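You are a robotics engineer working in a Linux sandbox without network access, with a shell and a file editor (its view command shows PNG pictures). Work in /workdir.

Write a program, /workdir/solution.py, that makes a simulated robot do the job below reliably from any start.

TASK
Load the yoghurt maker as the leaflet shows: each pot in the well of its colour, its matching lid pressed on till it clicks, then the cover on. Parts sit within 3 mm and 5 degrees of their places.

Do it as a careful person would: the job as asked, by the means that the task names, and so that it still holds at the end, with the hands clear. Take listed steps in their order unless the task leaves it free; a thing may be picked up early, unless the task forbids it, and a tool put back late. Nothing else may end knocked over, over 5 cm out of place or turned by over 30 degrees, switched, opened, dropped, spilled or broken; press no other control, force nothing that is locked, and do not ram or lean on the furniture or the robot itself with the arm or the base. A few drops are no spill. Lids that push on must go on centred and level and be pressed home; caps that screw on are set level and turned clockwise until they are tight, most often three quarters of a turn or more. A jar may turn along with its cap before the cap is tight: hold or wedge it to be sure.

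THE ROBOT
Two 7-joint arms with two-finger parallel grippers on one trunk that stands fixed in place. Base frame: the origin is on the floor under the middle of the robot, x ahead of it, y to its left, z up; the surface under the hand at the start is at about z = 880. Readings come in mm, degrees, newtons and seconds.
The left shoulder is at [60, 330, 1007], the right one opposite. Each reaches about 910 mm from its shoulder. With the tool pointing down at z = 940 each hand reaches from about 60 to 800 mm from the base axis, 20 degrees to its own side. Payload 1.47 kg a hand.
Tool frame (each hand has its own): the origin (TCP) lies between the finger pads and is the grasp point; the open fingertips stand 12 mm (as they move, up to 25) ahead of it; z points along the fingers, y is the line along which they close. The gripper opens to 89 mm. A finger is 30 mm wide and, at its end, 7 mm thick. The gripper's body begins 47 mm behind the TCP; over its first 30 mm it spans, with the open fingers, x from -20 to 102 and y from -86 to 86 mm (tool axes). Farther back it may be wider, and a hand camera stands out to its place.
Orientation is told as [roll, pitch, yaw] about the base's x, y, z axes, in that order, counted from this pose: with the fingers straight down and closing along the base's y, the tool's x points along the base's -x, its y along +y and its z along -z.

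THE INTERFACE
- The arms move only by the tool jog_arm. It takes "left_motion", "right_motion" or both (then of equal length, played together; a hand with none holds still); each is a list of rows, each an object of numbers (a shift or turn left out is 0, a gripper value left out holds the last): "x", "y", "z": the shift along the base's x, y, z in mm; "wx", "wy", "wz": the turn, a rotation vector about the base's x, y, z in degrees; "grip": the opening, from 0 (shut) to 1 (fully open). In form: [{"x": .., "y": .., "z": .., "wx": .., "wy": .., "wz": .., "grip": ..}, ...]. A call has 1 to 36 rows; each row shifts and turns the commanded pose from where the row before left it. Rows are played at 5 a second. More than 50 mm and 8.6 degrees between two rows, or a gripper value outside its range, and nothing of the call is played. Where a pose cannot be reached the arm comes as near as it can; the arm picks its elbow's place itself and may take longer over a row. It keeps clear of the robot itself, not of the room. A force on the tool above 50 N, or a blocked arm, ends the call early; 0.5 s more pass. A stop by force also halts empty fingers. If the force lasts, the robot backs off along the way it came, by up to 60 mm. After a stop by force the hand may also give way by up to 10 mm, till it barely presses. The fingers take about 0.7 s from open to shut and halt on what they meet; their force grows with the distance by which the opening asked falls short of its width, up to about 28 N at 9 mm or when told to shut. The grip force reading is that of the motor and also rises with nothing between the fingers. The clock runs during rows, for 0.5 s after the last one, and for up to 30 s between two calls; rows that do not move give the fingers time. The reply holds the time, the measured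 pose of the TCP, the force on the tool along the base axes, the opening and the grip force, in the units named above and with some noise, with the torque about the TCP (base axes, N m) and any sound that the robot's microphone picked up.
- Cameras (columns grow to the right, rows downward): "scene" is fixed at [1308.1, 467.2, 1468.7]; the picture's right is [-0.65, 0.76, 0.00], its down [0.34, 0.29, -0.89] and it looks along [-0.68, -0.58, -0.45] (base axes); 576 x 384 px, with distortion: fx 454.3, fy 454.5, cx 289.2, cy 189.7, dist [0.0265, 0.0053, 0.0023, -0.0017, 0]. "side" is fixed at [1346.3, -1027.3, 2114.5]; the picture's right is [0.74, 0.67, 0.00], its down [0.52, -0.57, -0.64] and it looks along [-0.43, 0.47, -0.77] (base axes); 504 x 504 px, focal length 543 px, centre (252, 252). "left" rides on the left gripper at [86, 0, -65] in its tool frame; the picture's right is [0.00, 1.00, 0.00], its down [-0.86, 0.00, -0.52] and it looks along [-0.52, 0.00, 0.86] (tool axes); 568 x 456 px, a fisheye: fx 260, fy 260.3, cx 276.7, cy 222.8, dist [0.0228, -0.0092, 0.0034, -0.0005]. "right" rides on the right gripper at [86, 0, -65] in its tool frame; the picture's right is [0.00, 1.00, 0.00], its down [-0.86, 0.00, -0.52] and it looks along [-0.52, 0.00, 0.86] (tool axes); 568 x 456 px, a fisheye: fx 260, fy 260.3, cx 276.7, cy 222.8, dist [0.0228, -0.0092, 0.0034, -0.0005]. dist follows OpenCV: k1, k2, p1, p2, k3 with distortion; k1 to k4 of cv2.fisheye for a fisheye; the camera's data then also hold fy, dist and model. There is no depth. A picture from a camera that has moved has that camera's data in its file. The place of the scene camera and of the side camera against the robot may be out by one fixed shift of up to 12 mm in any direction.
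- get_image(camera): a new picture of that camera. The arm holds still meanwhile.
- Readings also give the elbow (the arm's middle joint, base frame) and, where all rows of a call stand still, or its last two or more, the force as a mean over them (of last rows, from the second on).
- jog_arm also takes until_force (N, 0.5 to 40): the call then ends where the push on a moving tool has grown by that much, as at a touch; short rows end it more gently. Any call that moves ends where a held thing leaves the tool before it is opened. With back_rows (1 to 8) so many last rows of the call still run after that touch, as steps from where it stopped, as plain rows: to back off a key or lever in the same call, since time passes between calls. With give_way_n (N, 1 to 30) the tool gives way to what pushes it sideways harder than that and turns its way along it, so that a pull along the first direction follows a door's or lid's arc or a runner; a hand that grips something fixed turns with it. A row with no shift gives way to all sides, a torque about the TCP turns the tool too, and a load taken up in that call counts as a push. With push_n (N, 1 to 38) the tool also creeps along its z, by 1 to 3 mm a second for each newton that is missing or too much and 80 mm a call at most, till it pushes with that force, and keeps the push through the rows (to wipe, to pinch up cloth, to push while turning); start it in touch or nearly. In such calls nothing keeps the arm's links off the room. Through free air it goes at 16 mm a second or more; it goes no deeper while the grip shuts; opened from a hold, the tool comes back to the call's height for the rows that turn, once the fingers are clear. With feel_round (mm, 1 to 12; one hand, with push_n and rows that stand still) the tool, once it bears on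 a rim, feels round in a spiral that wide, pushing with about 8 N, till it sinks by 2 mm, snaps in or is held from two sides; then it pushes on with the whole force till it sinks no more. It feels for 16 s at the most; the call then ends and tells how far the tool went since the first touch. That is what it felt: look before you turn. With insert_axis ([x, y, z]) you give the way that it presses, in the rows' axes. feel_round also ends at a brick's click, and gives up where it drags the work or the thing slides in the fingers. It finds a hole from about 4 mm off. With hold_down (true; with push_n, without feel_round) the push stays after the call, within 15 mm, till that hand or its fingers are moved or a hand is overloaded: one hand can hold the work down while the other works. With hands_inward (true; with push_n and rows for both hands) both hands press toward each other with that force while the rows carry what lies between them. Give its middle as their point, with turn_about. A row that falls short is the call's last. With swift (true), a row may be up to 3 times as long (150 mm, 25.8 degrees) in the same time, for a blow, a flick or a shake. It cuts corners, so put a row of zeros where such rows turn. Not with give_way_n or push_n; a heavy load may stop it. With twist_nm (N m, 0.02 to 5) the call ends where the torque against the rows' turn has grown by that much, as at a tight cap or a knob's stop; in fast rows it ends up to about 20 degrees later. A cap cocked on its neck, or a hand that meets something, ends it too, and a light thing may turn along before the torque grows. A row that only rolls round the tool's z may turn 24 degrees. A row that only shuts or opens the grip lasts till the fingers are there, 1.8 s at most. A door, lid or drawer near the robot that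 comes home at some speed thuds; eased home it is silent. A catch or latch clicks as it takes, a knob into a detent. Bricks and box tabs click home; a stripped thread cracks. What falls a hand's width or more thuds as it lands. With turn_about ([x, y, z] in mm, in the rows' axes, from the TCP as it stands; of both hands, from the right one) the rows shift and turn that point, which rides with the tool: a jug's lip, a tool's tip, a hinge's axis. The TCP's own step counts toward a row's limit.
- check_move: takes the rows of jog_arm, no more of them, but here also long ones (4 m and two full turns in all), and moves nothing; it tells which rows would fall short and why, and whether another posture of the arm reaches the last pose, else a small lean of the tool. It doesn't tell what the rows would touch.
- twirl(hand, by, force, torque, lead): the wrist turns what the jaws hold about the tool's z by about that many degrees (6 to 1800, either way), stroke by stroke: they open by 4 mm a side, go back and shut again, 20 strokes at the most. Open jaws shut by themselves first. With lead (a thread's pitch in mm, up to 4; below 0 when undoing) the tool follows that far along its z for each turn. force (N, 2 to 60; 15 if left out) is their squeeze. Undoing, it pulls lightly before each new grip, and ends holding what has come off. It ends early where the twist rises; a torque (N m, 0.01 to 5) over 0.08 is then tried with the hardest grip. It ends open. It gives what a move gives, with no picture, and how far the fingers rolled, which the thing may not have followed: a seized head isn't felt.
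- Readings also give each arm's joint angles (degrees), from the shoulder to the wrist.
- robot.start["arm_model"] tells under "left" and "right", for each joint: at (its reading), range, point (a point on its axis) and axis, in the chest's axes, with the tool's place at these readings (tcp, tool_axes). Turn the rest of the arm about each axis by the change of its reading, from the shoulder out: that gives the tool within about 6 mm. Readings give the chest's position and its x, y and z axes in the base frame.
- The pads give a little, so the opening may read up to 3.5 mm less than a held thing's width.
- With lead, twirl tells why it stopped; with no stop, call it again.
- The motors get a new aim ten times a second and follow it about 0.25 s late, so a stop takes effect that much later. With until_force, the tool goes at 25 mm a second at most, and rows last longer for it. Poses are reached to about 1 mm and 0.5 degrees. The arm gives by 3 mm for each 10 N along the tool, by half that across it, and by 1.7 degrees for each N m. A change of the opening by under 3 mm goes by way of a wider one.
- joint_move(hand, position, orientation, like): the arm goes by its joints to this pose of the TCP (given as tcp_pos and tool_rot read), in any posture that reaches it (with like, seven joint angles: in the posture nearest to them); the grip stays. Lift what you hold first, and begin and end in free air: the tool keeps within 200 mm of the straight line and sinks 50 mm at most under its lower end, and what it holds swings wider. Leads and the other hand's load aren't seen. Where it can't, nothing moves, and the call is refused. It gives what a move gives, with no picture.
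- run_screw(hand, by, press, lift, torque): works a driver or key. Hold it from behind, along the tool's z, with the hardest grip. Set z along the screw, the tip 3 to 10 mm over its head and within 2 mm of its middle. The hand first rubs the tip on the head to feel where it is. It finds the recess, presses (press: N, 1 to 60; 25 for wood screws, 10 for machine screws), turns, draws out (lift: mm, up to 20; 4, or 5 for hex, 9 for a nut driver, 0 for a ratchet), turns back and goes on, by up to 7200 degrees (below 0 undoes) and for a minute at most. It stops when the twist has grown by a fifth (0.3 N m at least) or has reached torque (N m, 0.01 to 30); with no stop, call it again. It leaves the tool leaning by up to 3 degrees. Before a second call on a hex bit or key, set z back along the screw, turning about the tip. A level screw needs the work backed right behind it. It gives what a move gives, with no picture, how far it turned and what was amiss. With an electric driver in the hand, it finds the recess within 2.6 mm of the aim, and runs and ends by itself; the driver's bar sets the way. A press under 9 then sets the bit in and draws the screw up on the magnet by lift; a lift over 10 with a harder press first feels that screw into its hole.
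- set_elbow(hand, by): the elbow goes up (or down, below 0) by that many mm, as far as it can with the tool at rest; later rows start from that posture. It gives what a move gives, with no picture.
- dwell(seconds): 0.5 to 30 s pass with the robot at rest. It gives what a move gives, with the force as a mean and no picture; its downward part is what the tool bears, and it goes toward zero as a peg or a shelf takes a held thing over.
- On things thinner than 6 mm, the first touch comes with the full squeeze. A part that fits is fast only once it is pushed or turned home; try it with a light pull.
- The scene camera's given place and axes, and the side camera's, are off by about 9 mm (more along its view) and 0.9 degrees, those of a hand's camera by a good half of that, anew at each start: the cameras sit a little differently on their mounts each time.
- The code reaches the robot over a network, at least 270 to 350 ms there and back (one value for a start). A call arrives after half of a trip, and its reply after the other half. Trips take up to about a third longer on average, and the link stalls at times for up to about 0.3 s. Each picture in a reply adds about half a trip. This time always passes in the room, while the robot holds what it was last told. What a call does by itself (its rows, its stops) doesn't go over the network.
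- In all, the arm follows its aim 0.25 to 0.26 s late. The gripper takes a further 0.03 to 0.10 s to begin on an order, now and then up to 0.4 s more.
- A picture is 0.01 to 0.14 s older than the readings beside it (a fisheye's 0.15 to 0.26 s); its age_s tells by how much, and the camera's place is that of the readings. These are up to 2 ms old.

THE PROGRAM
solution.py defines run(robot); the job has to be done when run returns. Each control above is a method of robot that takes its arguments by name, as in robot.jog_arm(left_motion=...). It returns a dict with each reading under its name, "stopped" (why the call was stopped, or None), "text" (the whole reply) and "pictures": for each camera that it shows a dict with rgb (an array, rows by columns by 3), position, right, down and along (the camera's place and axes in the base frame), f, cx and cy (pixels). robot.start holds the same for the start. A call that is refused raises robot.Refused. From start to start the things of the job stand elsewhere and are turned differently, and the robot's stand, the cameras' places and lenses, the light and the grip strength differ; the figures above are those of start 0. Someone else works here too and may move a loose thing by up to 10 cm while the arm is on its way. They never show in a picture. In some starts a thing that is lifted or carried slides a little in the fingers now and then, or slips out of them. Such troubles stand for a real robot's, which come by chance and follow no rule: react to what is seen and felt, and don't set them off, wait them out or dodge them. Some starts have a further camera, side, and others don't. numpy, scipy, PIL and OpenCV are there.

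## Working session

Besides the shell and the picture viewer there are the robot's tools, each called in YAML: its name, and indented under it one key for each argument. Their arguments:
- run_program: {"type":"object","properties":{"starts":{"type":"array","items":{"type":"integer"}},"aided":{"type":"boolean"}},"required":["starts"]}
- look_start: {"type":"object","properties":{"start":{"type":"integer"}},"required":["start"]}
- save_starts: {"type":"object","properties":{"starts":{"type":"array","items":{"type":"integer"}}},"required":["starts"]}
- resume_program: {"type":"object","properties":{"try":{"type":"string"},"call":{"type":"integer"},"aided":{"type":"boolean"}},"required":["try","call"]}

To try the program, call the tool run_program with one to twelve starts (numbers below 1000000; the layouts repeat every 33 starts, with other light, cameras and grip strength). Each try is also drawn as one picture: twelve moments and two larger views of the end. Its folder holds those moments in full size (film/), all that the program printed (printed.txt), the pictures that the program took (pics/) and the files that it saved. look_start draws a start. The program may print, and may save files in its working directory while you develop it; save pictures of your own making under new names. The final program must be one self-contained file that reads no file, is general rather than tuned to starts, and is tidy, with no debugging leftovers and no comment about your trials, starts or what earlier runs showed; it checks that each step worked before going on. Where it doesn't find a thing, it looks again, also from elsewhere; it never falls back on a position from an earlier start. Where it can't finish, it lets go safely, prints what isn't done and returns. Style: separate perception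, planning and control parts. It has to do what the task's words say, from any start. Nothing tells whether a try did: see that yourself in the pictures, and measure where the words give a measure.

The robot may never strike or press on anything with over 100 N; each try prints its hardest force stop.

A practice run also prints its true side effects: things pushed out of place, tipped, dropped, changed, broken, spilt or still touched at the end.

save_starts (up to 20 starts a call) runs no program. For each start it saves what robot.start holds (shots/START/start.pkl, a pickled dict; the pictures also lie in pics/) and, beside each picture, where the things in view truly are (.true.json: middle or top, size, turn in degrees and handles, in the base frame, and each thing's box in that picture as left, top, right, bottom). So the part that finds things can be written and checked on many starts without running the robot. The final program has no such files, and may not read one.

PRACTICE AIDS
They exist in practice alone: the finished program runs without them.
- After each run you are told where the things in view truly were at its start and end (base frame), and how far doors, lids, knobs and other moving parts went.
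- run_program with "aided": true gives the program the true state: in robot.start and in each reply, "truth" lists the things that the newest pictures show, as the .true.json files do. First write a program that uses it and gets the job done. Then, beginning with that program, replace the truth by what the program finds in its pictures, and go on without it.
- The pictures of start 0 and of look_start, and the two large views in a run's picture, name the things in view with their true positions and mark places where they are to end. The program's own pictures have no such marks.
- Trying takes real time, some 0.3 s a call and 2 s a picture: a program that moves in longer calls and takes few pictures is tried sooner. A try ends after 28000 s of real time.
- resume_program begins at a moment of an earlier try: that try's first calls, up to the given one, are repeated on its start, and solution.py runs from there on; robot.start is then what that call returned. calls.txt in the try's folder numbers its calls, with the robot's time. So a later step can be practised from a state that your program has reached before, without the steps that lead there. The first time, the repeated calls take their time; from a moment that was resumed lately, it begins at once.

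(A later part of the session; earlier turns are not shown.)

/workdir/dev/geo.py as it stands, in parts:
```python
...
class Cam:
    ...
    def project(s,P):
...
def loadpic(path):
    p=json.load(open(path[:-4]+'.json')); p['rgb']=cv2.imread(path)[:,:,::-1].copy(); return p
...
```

View /workdir/v/m.png

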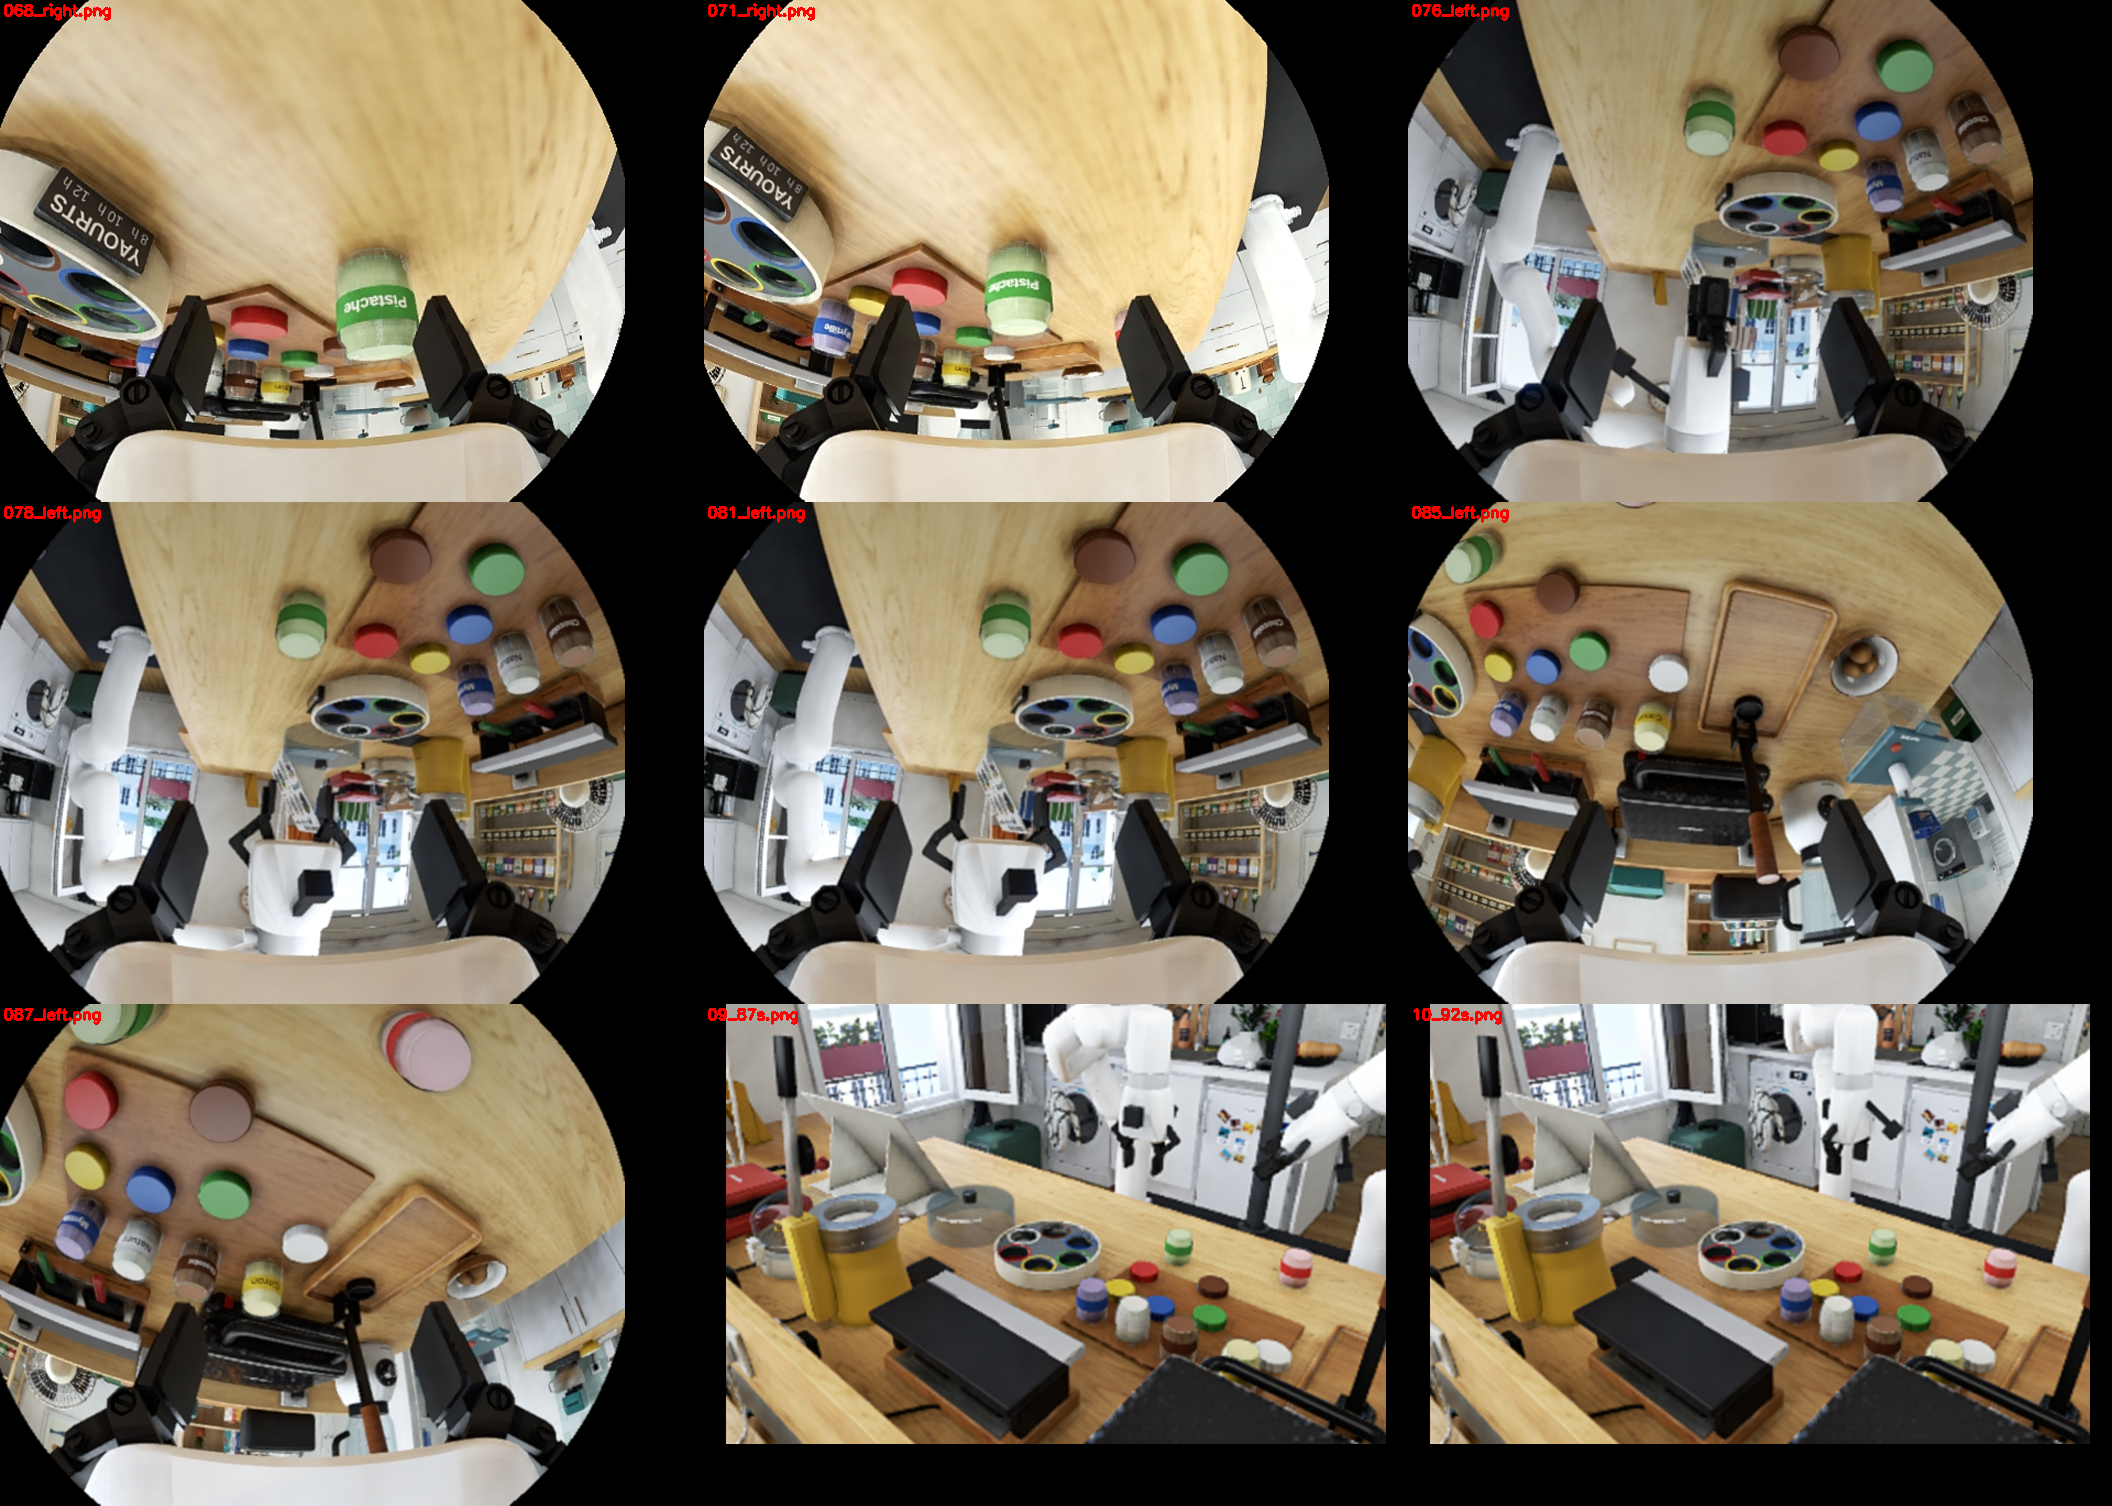

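View /workdir/runs/004_start0/film.png

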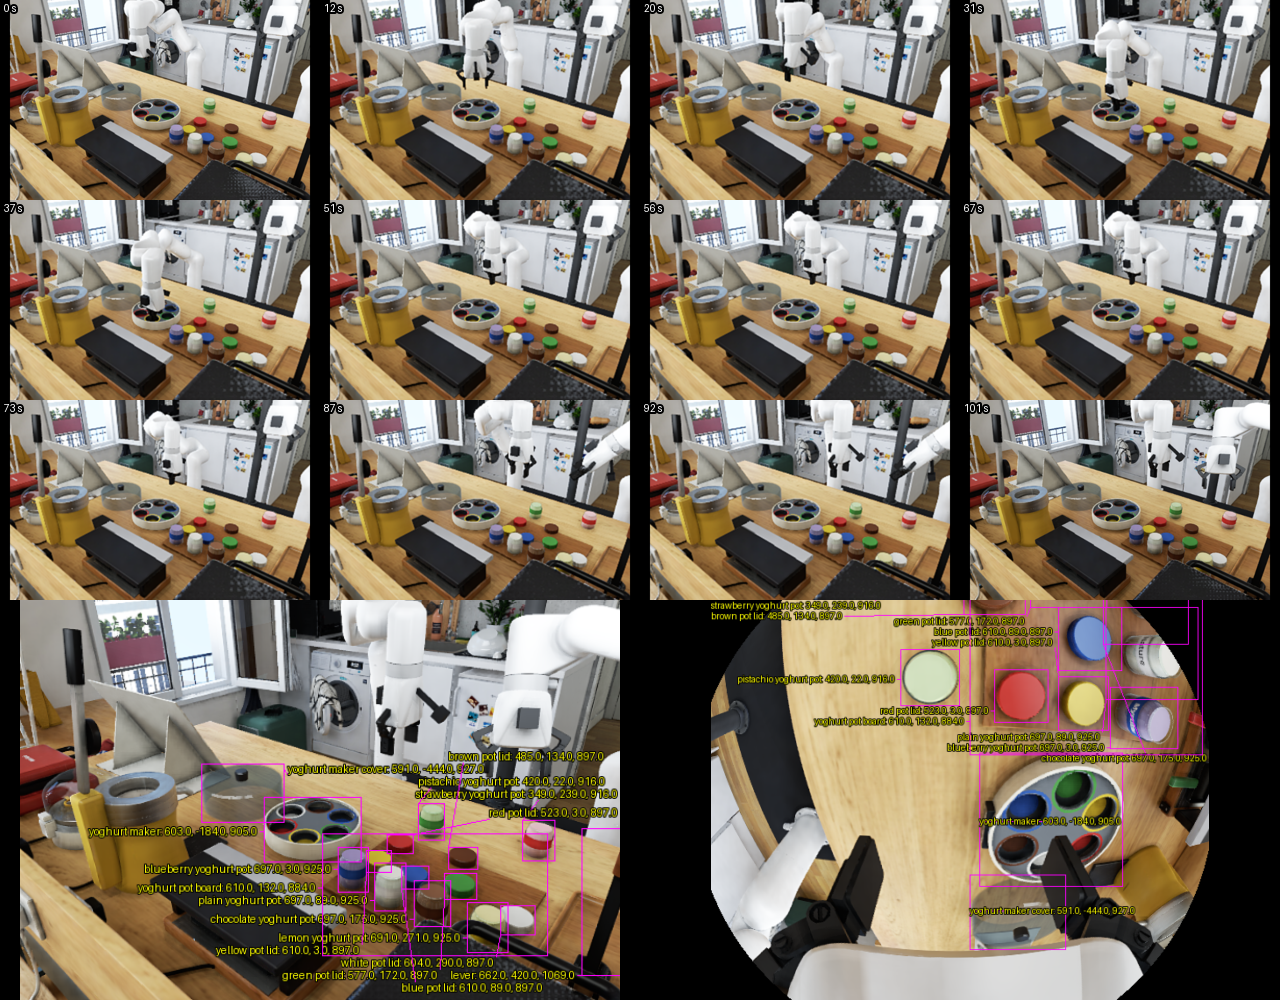

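```bash
cd /workdir; cat > /tmp/fit1.py <<'E'
import sys; sys.path.insert(0,'dev')
from geo import *
from scipy.optimize import least_squares
from scipy import ndimage as ndi
import copy
P='runs/004_start0/pics/'
fs=['002','004','007','009','011','014','016','019','021']
cams=[Cam(loadpic(P+f+'_right.png')) for f in fs]
def corr(c,m):
    k=copy.copy(c); k.pos=c.pos+c.R@m[:3]; k.R=c.R@Rot.from_rotvec(m[3:6],degrees=True).as_matrix(); return k
def samp(img,uv):
    return cv2.remap(img,uv[...,0].astype(np.float32),uv[...,1].astype(np.float32),cv2.INTER_LINEAR)
th=np.linspace(0,2*np.pi,60,endpoint=False); U=np.stack([np.cos(th),np.sin(th),0*th],-1)
def circles(g):
    x,y,yaw,Rw,ro,ri,z,rd,zf,rrim,zrim,rin=g
    out=[]
    for k in range(6):
        a=np.radians(yaw+30+60*k); c=np.array([x+Rw*np.cos(a),y+Rw*np.sin(a),z])
        out.append((c,ro)); out.append((c,ri)); out.append((np.r_[c[:2],zf],rd))
    out.append((np.array([x,y,zrim]),rrim)); out.append((np.array([x,y,zrim]),rin))
    return out
g=np.array([603,-184,-2,72,36,31,924.3,21,904,112,930,106.]); m=np.zeros(6)
def edges(c,cen,r,w):
    p=c.project(cen+r*U); t=np.roll(p,-1,0)-np.roll(p,1,0); n=np.stack([t[:,1],-t[:,0]],-1); n/=np.linalg.norm(n,axis=1,keepdims=True)
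    s=np.arange(-w-1,w+1.01,.25); pr=samp(c.rgb.astype(np.float32),p[:,None]+n[:,None]*s[:,None])
    d=np.linalg.norm(ndi.gaussian_filter1d(pr,2.5,axis=1,order=1),axis=-1)[:,4:-4]; s=s[4:-4]
    i=d.argmax(1); ok=(i>0)&(i<len(s)-1)&(d.max(1)>3)&(p[:,1]<265+np.clip(60-abs(p[:,0]-280),0,60))&(p[:,1]>5); i=np.clip(i,1,len(s)-2); a=np.arange(len(i))
    off=s[i]+.25*.5*(d[a,i-1]-d[a,i+1])/(d[a,i-1]-2*d[a,i]+d[a,i+1]-1e-9)
    return ok,p+n*off[:,None],n
for w in [8,8,6,5,4,3,2,2,1.5,1.5]:
    use=range(20) if w<6 else [0,3,6,9,12,15,2,5,8,11,14,17,18]
    obs=[]
    for ci,c in enumerate(cams):
        k=corr(c,m); C=circles(g)
        for j in use:
            ok,q,n=edges(k,*C[j],w); obs.append((ci,j,ok,q,n))
    free=[0,1,2] if w>5 else range(12)
    def res(v):
        gg=g.copy(); gg[list(free)]=v[6:]; C=circles(gg); K=[corr(c,v[:6]) for c in cams]
        return np.concatenate([((K[ci].project(C[j][0]+C[j][1]*U[ok])-q[ok])*n[ok]).sum(1) for ci,j,ok,q,n in obs])
    r=least_squares(res,np.r_[m,g[list(free)]],loss='cauchy',f_scale=w/4,max_nfev=15); m=r.x[:6]; g[list(free)]=r.x[6:]
    print(w,np.round(m,2),np.round(g,2),np.median(abs(r.fun)))
ims=[]
for c in cams[:6]:
    k=corr(c,m); im=cv2.resize(c.rgb[:,:,::-1],None,fx=2,fy=2,interpolation=cv2.INTER_CUBIC)
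    for cen,r in circles(g):
        for p in k.project(cen+r*U): cv2.circle(im,tuple(np.round((p*2+.5)*16).astype(int)),12,(255,0,255),-1,16,4)
    ims.append(im[0:640,220:900])
cv2.imwrite('v/a.png',np.vstack([np.hstack(ims[:3]),np.hstack(ims[3:])]))
np.save('/tmp/m0.npy',m)
E
python3 /tmp/fit1.py
```

```text
8 [  7.59  -0.75  -0.09  -0.13   1.06 -10.84] [ 604.8  -184.05    8.76   72.     36.     31.    924.3    21.    904.
  112.    930.    106.  ] 3.276674446778027
8 [  9.26   0.22  -2.36   0.05   1.08 -12.93] [ 605.82 -183.95   11.21   72.     36.     31.    924.3    21.    904.
  112.    930.    106.  ] 3.1091073236005577
6 [ 7.39  1.19 -3.24  0.16  0.33 -9.29] [ 605.96 -183.84    8.05   72.     36.     31.    924.3    21.    904.
  112.    930.    106.  ] 2.1639739331238026
5 [ 4.02 -7.75 11.02  0.05  0.11 -6.42] [ 605.9  -183.69    4.94   72.42   34.76   30.52  906.62   22.38  885.37
  111.31  912.95  105.84] 1.4973045291124216
4 [ -1.5  -28.76  47.7    0.23  -0.1   -2.11] [ 6.0603e+02 -1.8352e+02 -1.0000e-02  7.2120e+01  3.4890e+01  2.9680e+01
  8.6443e+02  2.2410e+01  8.4338e+02  1.1178e+02  8.7055e+02  1.0629e+02] 0.8089189783794586
3 [ -4.29 -28.21  46.39   0.21  -0.13  -0.15] [ 606.02 -183.39   -2.27   71.96   35.15   29.38  865.84   22.07  845.8
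  111.81  871.89  106.35] 0.3698446056126648
2 [-4.680e+00 -2.508e+01  4.099e+01  2.100e-01 -9.000e-02  3.000e-02] [ 606.01 -183.35   -2.47   72.01   35.18   29.2   871.76   22.02  852.04
  111.94  877.84  106.59] 0.30925610530042974
2 [-4.710e+00 -2.525e+01  4.126e+01  2.100e-01 -9.000e-02  2.000e-02] [ 606.02 -183.35   -2.46   72.03   35.22   29.03  871.16   22.03  851.67
  111.98  877.45  106.63] 0.3080905162456539
1.5 [-4.690e+00 -2.434e+01  3.965e+01  2.100e-01 -9.000e-02  1.000e-02] [ 606.01 -183.34   -2.44   72.05   35.24   28.83  872.75   22.02  853.49
  112.05  879.17  106.72] 0.27929530038836314
1.5 [-4.720e+00 -2.464e+01  4.012e+01  2.200e-01 -9.000e-02  2.000e-02] [ 606.01 -183.34   -2.45   72.09   35.28   28.74  871.94   22.02  852.83
  112.1   878.54  106.77] 0.28372604084112013
```

View /workdir/v/a.png

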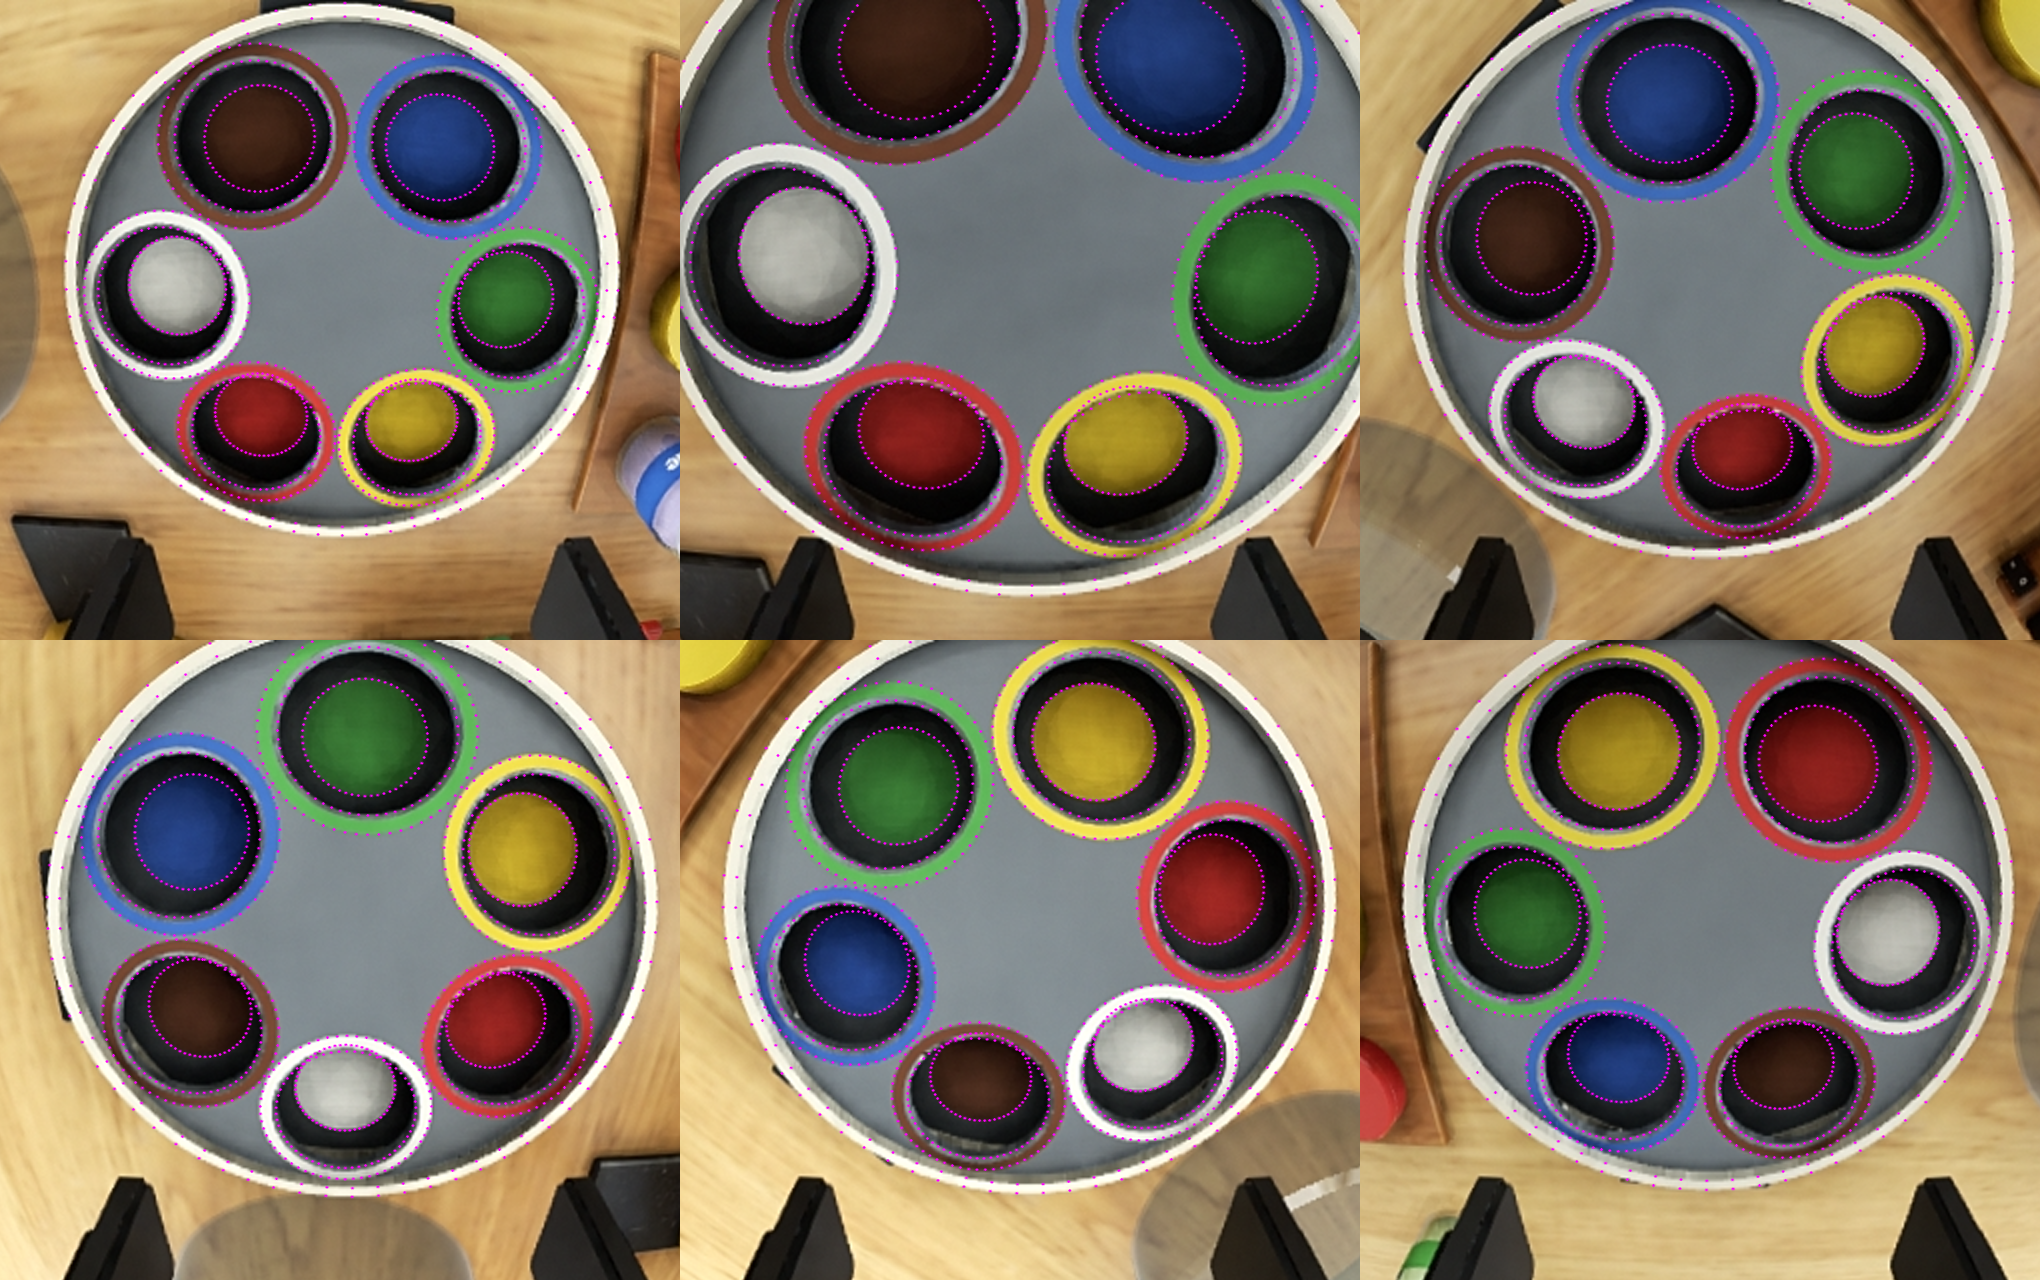

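```bash
cd /workdir; cat >> dev/geo.py <<'E'
import copy
def corr(c,m):
    k=copy.copy(c); k.pos=c.pos+c.R@np.array(m[:3]); k.R=c.R@Rot.from_rotvec(m[3:6],degrees=True).as_matrix(); return k
def planeview(cam,o,ex,ey,w,h,res):
    u,v=np.meshgrid(np.arange(-w,w,res),np.arange(h[1],h[0],-res))
    uv=cam.project(np.array(o)+u[...,None]*np.array(ex)+v[...,None]*np.array(ey)).astype(np.float32)
    return cv2.remap(cam.rgb,uv[...,0],uv[...,1],cv2.INTER_CUBIC)
E
cat > /tmp/a.py <<'E'
import sys; sys.path.insert(0,'dev')
from geo import *
m=[-4.72,2.43,-4.6,.22,-.09,.02]
th=np.linspace(0,2*np.pi,48,endpoint=False); U=np.stack([np.cos(th),np.sin(th),0*th],-1)
def show(f,cen,circ,half=60,z=6):
    c=corr(Cam(loadpic(f)),m); p0=c.project(np.array(cen)+[0,0,circ[-1][0]/2]); x0,y0=np.round(p0-half).astype(int)
    im=cv2.warpAffine(c.rgb[:,:,::-1],np.float32([[z,0,-x0*z],[0,z,-y0*z]]),(int(2*half*z),)*2,flags=cv2.INTER_CUBIC)
    for (h,r),col in zip(circ,[(255,0,255),(0,0,255),(255,0,0),(0,128,255),(255,255,0),(0,0,0)]):
        for p in c.project(np.array(cen)+[0,0,h]+r*U): cv2.circle(im,tuple(np.round((p-[x0,y0])*z*16).astype(int)),24,col,-1,16,4)
    return im
pot=[(0,27),(21,28.2),(41,28.2),(56,28),(65,22),(72,25)]
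A='runs/003_start0/pics/';B='runs/004_start0/pics/'
ims=[show(B+'068_right.png',(420,22,880),pot),show(B+'071_right.png',(420,22,880),pot),show(A+'021_right.png',(397,-25,880),pot,72,5),show(A+'019_right.png',(397,-25,880),pot),
 show(A+'026_right.png',(523,3,889),[(0,29),(16,29)],72,5),show(A+'029_right.png',(591,-444,880),[(0,106),(72,14),(72,106),(94,14)],144,2.5)]
cv2.imwrite('v/a.png',np.vstack([np.hstack(ims[:3]),np.hstack(ims[3:])]))
E
python3 /tmp/a.py
```

```text
(no output)
```

View /workdir/v/a.png

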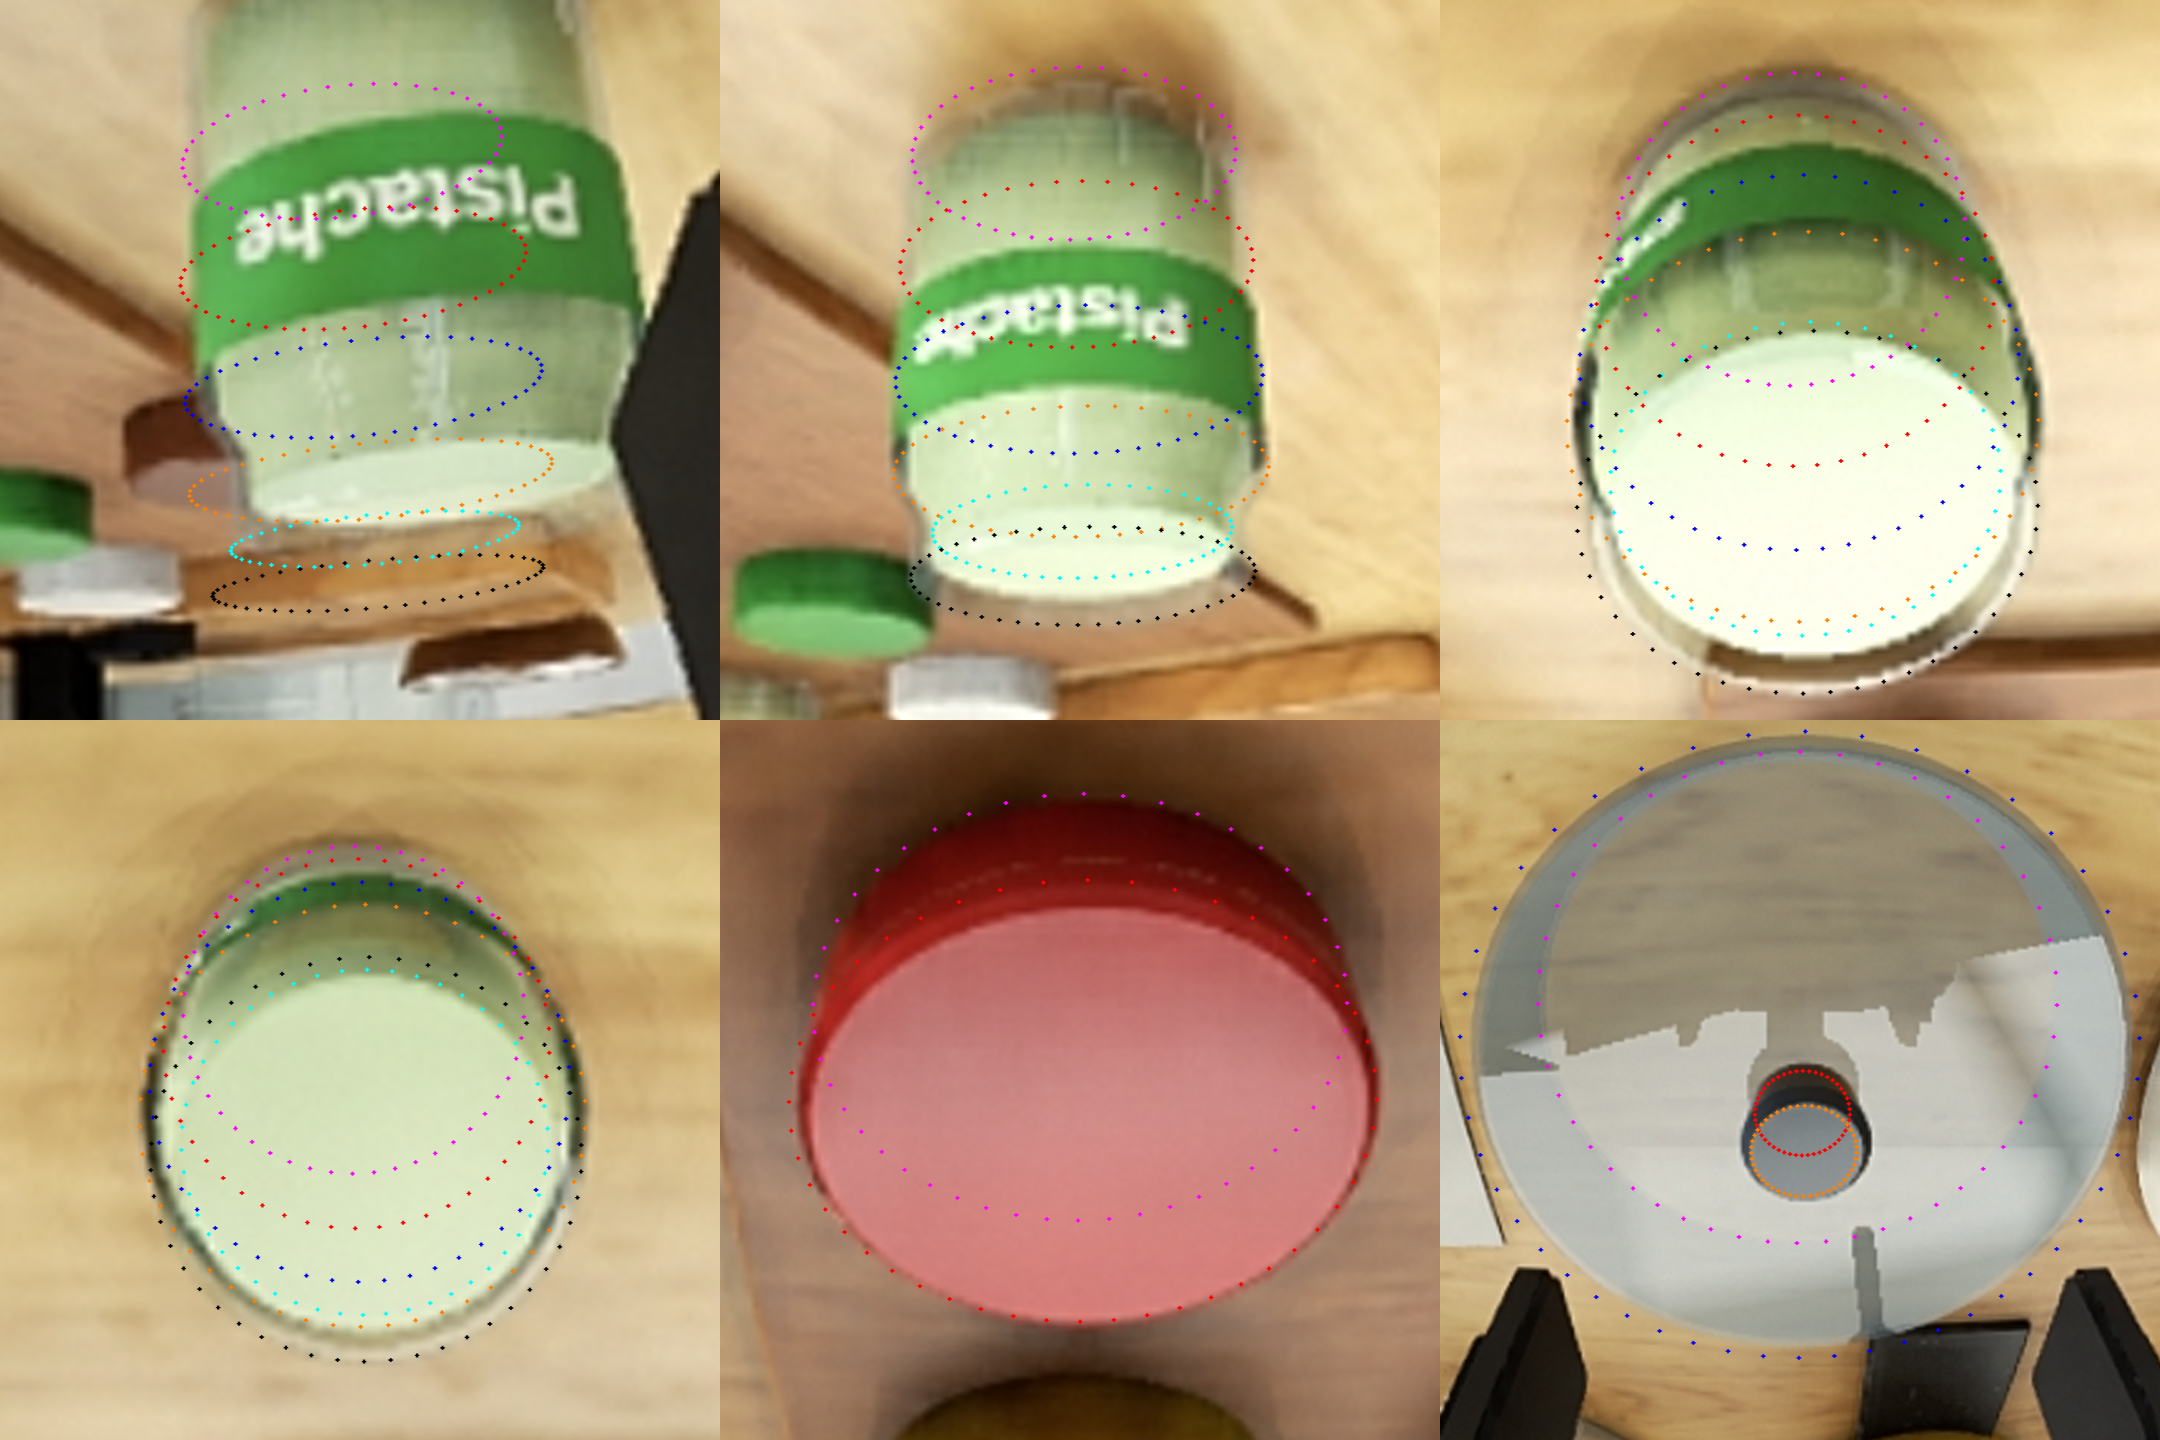

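```bash
cd /workdir; cat > dev/base.py <<'E'
import numpy as np, time
from scipy.spatial.transform import Rotation as Rot
R0=np.diag([-1.,1,-1])
def rot(r,p,y): return Rot.from_euler('xyz',[r,p,y],degrees=True).as_matrix()@R0
def tip(gap): return 12-42.04+np.sqrt(55**2-(35.465-(88.9-gap)/2)**2)
class H:
    def __init__(s,robot):
        s.r=robot; s.last=robot.start; s.cmd={h:s.pose(h) for h in ('left','right')}; s.t0=time.time(); s.T={}
    def pose(s,h): return np.array(s.last[h+'_tcp_pos']),rot(*s.last[h+'_tool_rot'])
    def rows(s,h,p,R,step=45,ang=8,grip=None):
        p0,Ra=s.cmd[h]; d=np.array(p)-p0; w=Rot.from_matrix(R@Ra.T).as_rotvec(degrees=True)
        n=int(max(1,np.ceil(np.linalg.norm(d)/step),np.ceil(np.linalg.norm(w)/ang)))
        row=dict(zip(['x','y','z','wx','wy','wz'],map(float,np.r_[d,w]/n)))
        if grip is not None: row['grip']=grip
        return [row]*n
    def jog(s,h,rows,**k):
        s.last=s.r.jog_arm(**{h+'_motion':rows},**k); L=s.last
        p,R=s.cmd[h]
        for r in rows:
            p=p+[r.get(a,0) for a in 'xyz']; R=Rot.from_rotvec([r.get('w'+a,0) for a in 'xyz'],degrees=True).as_matrix()@R
        s.cmd[h]=s.pose(h) if L['stopped'] or 'push_n' in k or 'out of reach' in L['text'] else (p,R)
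        print(round(time.time()-s.t0),round(L['clock'],1),h[0],np.round(s.cmd[h][0],1),L[h+'_tcp_pos'],L[h+'_tool_rot'],'F',L[h+'_wrist_force'],'T',L[h+'_ft_torque'],'gap',L[h+'_finger_gap'],L[h+'_gripper_force'],k, [l for l in L['text'].split('\n') if not l.startswith(('left_','right_','chest','clock','left joints','right joints','stops so'))],[a for a in L if not a.startswith(('left','right','chest','clock','text','stopped','truth','pictures'))])
        return L
    def go(s,h,p,rpy,step=45,grip=None,**k):
        R=rot(*rpy) if len(np.shape(rpy))==1 else rpy
        return s.jog(h,s.rows(h,p,R,step,grip=grip),**k)
    def pic(s,c):
        L=s.r.get_image(camera=c); print(round(time.time()-s.t0),'pic',c)
        for t in L.get('truth',[]): s.T[t['name']]=t
        return L['pictures'][c]
    def where(s,n):
        t=s.T[n]; print('   ',n,t['centre'],t['tilt'],t['foot_top_z']); return np.array(t['centre'])
E
cat dev/base.py > solution.py; cat >> solution.py <<'E'
def run(robot):
    h=H(robot); r='right'
    h.go(r,(397,-25,1000),(0,0,0),grip=.8); h.pic(r); p=h.where('pistachio yoghurt pot')
    h.go(r,(*p[:2],980),(0,0,0)); h.pic(r); p=h.where('pistachio yoghurt pot')
    h.go(r,(*p[:2],980),(0,0,0))
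    h.go(r,(*p[:2],880+34+tip(56)),(0,0,0),step=15)
    h.jog(r,[dict(grip=0.)]); h.pic(r); h.where('pistachio yoghurt pot')
    h.go(r,(*p[:2],1005),(0,0,0),step=20); h.jog(r,[dict(z=0)]*3); h.pic(r); h.where('pistachio yoghurt pot')
    a=np.radians(87.55); W=np.array([606+72*np.cos(a),-183.35+72*np.sin(a)])
    h.go(r,(*W,1005),(0,0,-2.45),step=30); h.pic(r); h.where('pistachio yoghurt pot')
    h.go(r,(*W,986),(0,0,-2.45))
    h.go(r,(*W,966),(0,0,-2.45),step=3,until_force=4); h.pic(r); h.where('pistachio yoghurt pot')
    for ax in 'xy':
        for sg in (1,-1):
            h.jog(r,[{ax:sg*.5}]*12,until_force=2); h.jog(r,[dict(z=0)]*3)
            h.go(r,(*W,966),(0,0,-2.45))
    h.go(r,(*W,950),(0,0,-2.45),step=2,until_force=4)
    h.jog(r,[dict(grip=.75)])
    h.go(r,(*W,1020),(0,0,-2.45),step=30); h.pic(r); h.where('pistachio yoghurt pot'); h.where('yoghurt maker')
    h.go(r,(523,3,1020),(0,0,0)); h.go(r,(523,3,945),(0,0,0)); h.pic(r); p=h.where('red pot lid')
    h.go(r,(*p[:2],889+3+tip(58)),(0,0,0),step=15)
    h.jog(r,[dict(grip=0.)]); h.pic(r)
    h.go(r,(*p[:2],1020),(0,0,0),step=30)
    h.go(r,(*W,1020),(0,0,-2.45),step=30); h.pic(r); h.where('red pot lid')
    h.go(r,(*W,1005),(0,0,-2.45)); h.pic(r)
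    h.go(r,(*W,975),(0,0,-2.45),step=2,until_force=3); h.jog(r,[dict(z=0)]*3); h.pic(r); h.where('red pot lid')
    for i in range(10):
        L=h.jog(r,[dict(z=-1.)]*2+[dict(z=0)]*2)
        if L['right_wrist_force'][2]>30 or L['right_wrist_force'][2]<-30 or 'click' in L['text']: break
    h.pic(r); h.where('red pot lid')
    h.jog(r,[dict(z=2.)]*3+[dict(z=0)]*2)
    h.jog(r,[dict(grip=.75)])
    h.go(r,(*W,1030),(0,0,-2.45),step=30); h.pic(r); h.where('red pot lid'); h.where('pistachio yoghurt pot')
    h.go(r,(591,-444,1040),(0,0,0),grip=.7); h.pic(r); p=h.where('yoghurt maker cover')
    h.go(r,(*p[:2],880+72+4+tip(32)),(0,0,0),step=15)
    h.jog(r,[dict(grip=0.)]); h.pic(r)
    h.go(r,(*p[:2],1100),(0,0,0),step=20); h.jog(r,[dict(z=0)]*3); h.pic(r); h.where('yoghurt maker cover')
    h.go(r,(606,-183.35,1100),(0,0,0),step=25); h.pic(r); h.where('yoghurt maker cover')
    h.go(r,(606,-183.35,1010),(0,0,0),step=4,until_force=4); h.jog(r,[dict(z=0)]*3); h.pic(r); h.where('yoghurt maker cover')
    h.jog(r,[dict(grip=.75)])
    h.go(r,(606,-183.35,1100),(0,0,0),step=25); h.pic(r); h.where('yoghurt maker cover')
E
```

```text
(no output)
```

run_program:
  starts: [0]
  aided: true

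```text
start 0: the program ran to its end; ended at 107 s after 77 calls; force stops 0; side effects: none; picture: runs/005_start0/film.png
truly, at the start (base frame, mm): yoghurt maker middle [603.0, -184.0, 905.0], turned -92.0 degrees; plain yoghurt pot middle [697.0, 89.0, 925.0], turned -92.0 degrees; strawberry yoghurt pot middle [349.0, 239.0, 916.0], turned -144.0 degrees; lemon yoghurt pot middle [691.0, 271.0, 925.0], turned -78.0 degrees; pistachio yoghurt pot middle [397.0, -25.0, 916.0], turned -14.0 degrees; blueberry yoghurt pot middle [697.0, 3.0, 925.0], turned -83.0 degrees; chocolate yoghurt pot middle [697.0, 175.0, 925.0], turned -101.0 degrees; yoghurt maker cover middle [591.0, -444.0, 927.0], turned -84.0 degrees; white pot lid middle [604.0, 290.0, 897.0], turned -33.0 degrees; red pot lid middle [523.0, 3.0, 897.0], turned 90.0 degrees; yellow pot lid middle [610.0, 3.0, 897.0], turned 90.0 degrees; green pot lid middle [577.0, 172.0, 897.0], turned 22.0 degrees; blue pot lid middle [610.0, 89.0, 897.0], turned 90.0 degrees; brown pot lid middle [485.0, 134.0, 897.0], turned -135.0 degrees; reamer middle [920.0, -360.0, 1051.0], turned to 0.0 degrees (shut 0.0, open 90.0); citrus press middle [891.0, -360.0, 988.0], turned -90.0 degrees
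truly, at the end (base frame, mm): yoghurt maker middle [603.0, -184.0, 905.0], turned -92.0 degrees; plain yoghurt pot middle [697.0, 89.0, 925.0], turned -92.0 degrees; strawberry yoghurt pot middle [349.0, 239.0, 916.0], turned -144.0 degrees; lemon yoghurt pot middle [691.0, 271.0, 925.0], turned -78.0 degrees; pistachio yoghurt pot middle [608.0, -111.0, 940.0], turned -16.0 degrees; blueberry yoghurt pot middle [697.0, 3.0, 925.0], turned -83.0 degrees; chocolate yoghurt pot middle [697.0, 175.0, 925.0], turned -101.0 degrees; yoghurt maker cover middle [606.0, -183.0, 971.0], turned -84.0 degrees; white pot lid middle [604.0, 290.0, 897.0], turned -33.0 degrees; red pot lid middle [608.0, -111.0, 973.0], turned 88.0 degrees; yellow pot lid middle [610.0, 3.0, 897.0], turned 90.0 degrees; green pot lid middle [577.0, 172.0, 897.0], turned 22.0 degrees; blue pot lid middle [610.0, 89.0, 897.0], turned 90.0 degrees; brown pot lid middle [485.0, 134.0, 897.0], turned -135.0 degrees; switch middle [864.0, -158.0, 900.0], turned to -7.0 degrees (shut -7.0, open 7.0); reamer middle [920.0, -360.0, 1051.0], turned to 0.0 degrees (shut 0.0, open 90.0)
truly, parts that move: reamer turns from 0 (shut) to 90 (open) degrees: 0 at the start, 0 to 0 on the way, 0 at the end; second upper bench drawer from the left slides from 0 (shut) to 405 (open) mm: 0 at the start, 0 to 0 on the way, 0 at the end; switch turns from -7 (shut) to 7 (open) degrees: -7 at the start, -7 to -7 on the way, -7 at the end
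.4, -111.2, 988.4] [0.1, -0.6, -2.6] F [-2.4, -1.8, 8.6] T [-0.07, -0.06, -0.02] gap 57.8 27.9 {} [] []
139 79.9 r [ 608.3 -112.1  983.2] [609.3, -111.3, 988.4] [0.1, -0.6, -2.6] F [-0.3, -0.1, -0.4] T [0.01, 0.0, 0.03] gap 66.7 0.0 {} [] []
141 81.2 r [ 609.1 -111.4 1030. ] [608.9, -112.7, 1030.2] [0.2, 0.1, -2.6] F [-0.7, -0.5, -0.4] T [0.01, 0.03, -0.02] gap 66.7 0.0 {} [] []
143 pic right
    red pot lid [608.0, -111.0, 973.0] 0 [965.0, 982.0]
    pistachio yoghurt pot [608.0, -111.0, 940.0] 0 [904.0, 976.0]
145 84.1 r [ 591. -444. 1040.] [591.8, -444.5, 1039.8] [0.4, -0.3, -0.2] F [-0.6, 0.8, 0.4] T [-0.08, 0.0, -0.01] gap 62.8 0.0 {} [] []
148 pic right
    yoghurt maker cover [591.0, -444.0, 927.0] 0 [880.0, 974.0]
149 86.3 r [ 591.  -444.   980.5] [591.3, -444.5, 979.6] [0.3, -0.1, -0.4] F [0.3, -0.8, 0.1] T [0.03, -0.03, 0.0] gap 62.8 0.0 {} [] []
150 87.7 r [ 591.  -444.   980.5] [591.3, -444.3, 979.7] [0.3, 0.0, -0.3] F [0.0, 0.2, -0.2] T [0.17, 0.09, -0.05] gap 35.0 27.9 {} [] []
153 pic right
156 90.3 r [ 591. -444. 1100.] [590.7, -443.3, 1101.0] [-0.1, -0.2, -0.3] F [0.0, -0.5, -3.3] T [0.01, 0.01, -0.02] gap 35.0 27.5 {} [] []
157 91.7 r [ 591. -444. 1100.] [590.8, -443.3, 1100.6] [-0.1, -0.2, -0.3] F [0.3, 0.7, -1.7] T [-0.03, -0.01, -0.01] gap 35.0 27.3 {} [] []
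159 pic right
    yoghurt maker cover [591.0, -444.0, 1048.0] 0 [1000.0, 1096.0]
163 95.4 r [ 606.  -183.4 1100. ] [606.7, -182.7, 1097.2] [-0.1, -0.2, -0.3] F [-0.6, 0.2, -2.0] T [0.0, -0.01, -0.03] gap 35.0 28.0 {} [] []
166 pic right
    yoghurt maker cover [607.0, -183.0, 1045.0] 0 [997.0, 1093.0]
172 101.0 r [ 607.2 -182.8 1024. ] [607.2, -182.8, 1024.0] [0.0, -0.2, -0.2] F [-0.4, 0.2, -1.2] T [0.06, 0.0, 0.01] gap 35.0 27.8 {'until_force': 4} ["stopped in row 21 (right hand): the force on the tool changed by as much as was asked; the commanded pose now lies on the row's line, as far along as the tool got"] []
174 102.5 r [ 607.2 -182.8 1024. ] [607.2, -182.9, 1024.1] [-0.1, -0.2, -0.3] F [0.2, 0.5, -1.7] T [-0.02, 0.0, 0.02] gap 35.0 27.9 {} [] []
176 pic right
    yoghurt maker cover [607.0, -183.0, 972.0] 0 [924.0, 1019.0]
178 104.2 r [ 607.2 -182.8 1024. ] [606.0, -183.7, 1024.5] [-0.1, -0.2, -0.3] F [0.4, 0.1, -0.3] T [0.0, 0.01, 0.02] gap 66.2 0.1 {} [] []
179 105.8 r [ 606.  -183.3 1100. ] [606.1, -184.8, 1099.5] [0.2, 0.3, 0.2] F [0.5, 0.7, -0.6] T [0.02, -0.03, -0.01] gap 66.2 0.2 {} [] []
181 pic right
    yoghurt maker cover [606.0, -183.0, 971.0] 0 [924.0, 1018.0]
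```

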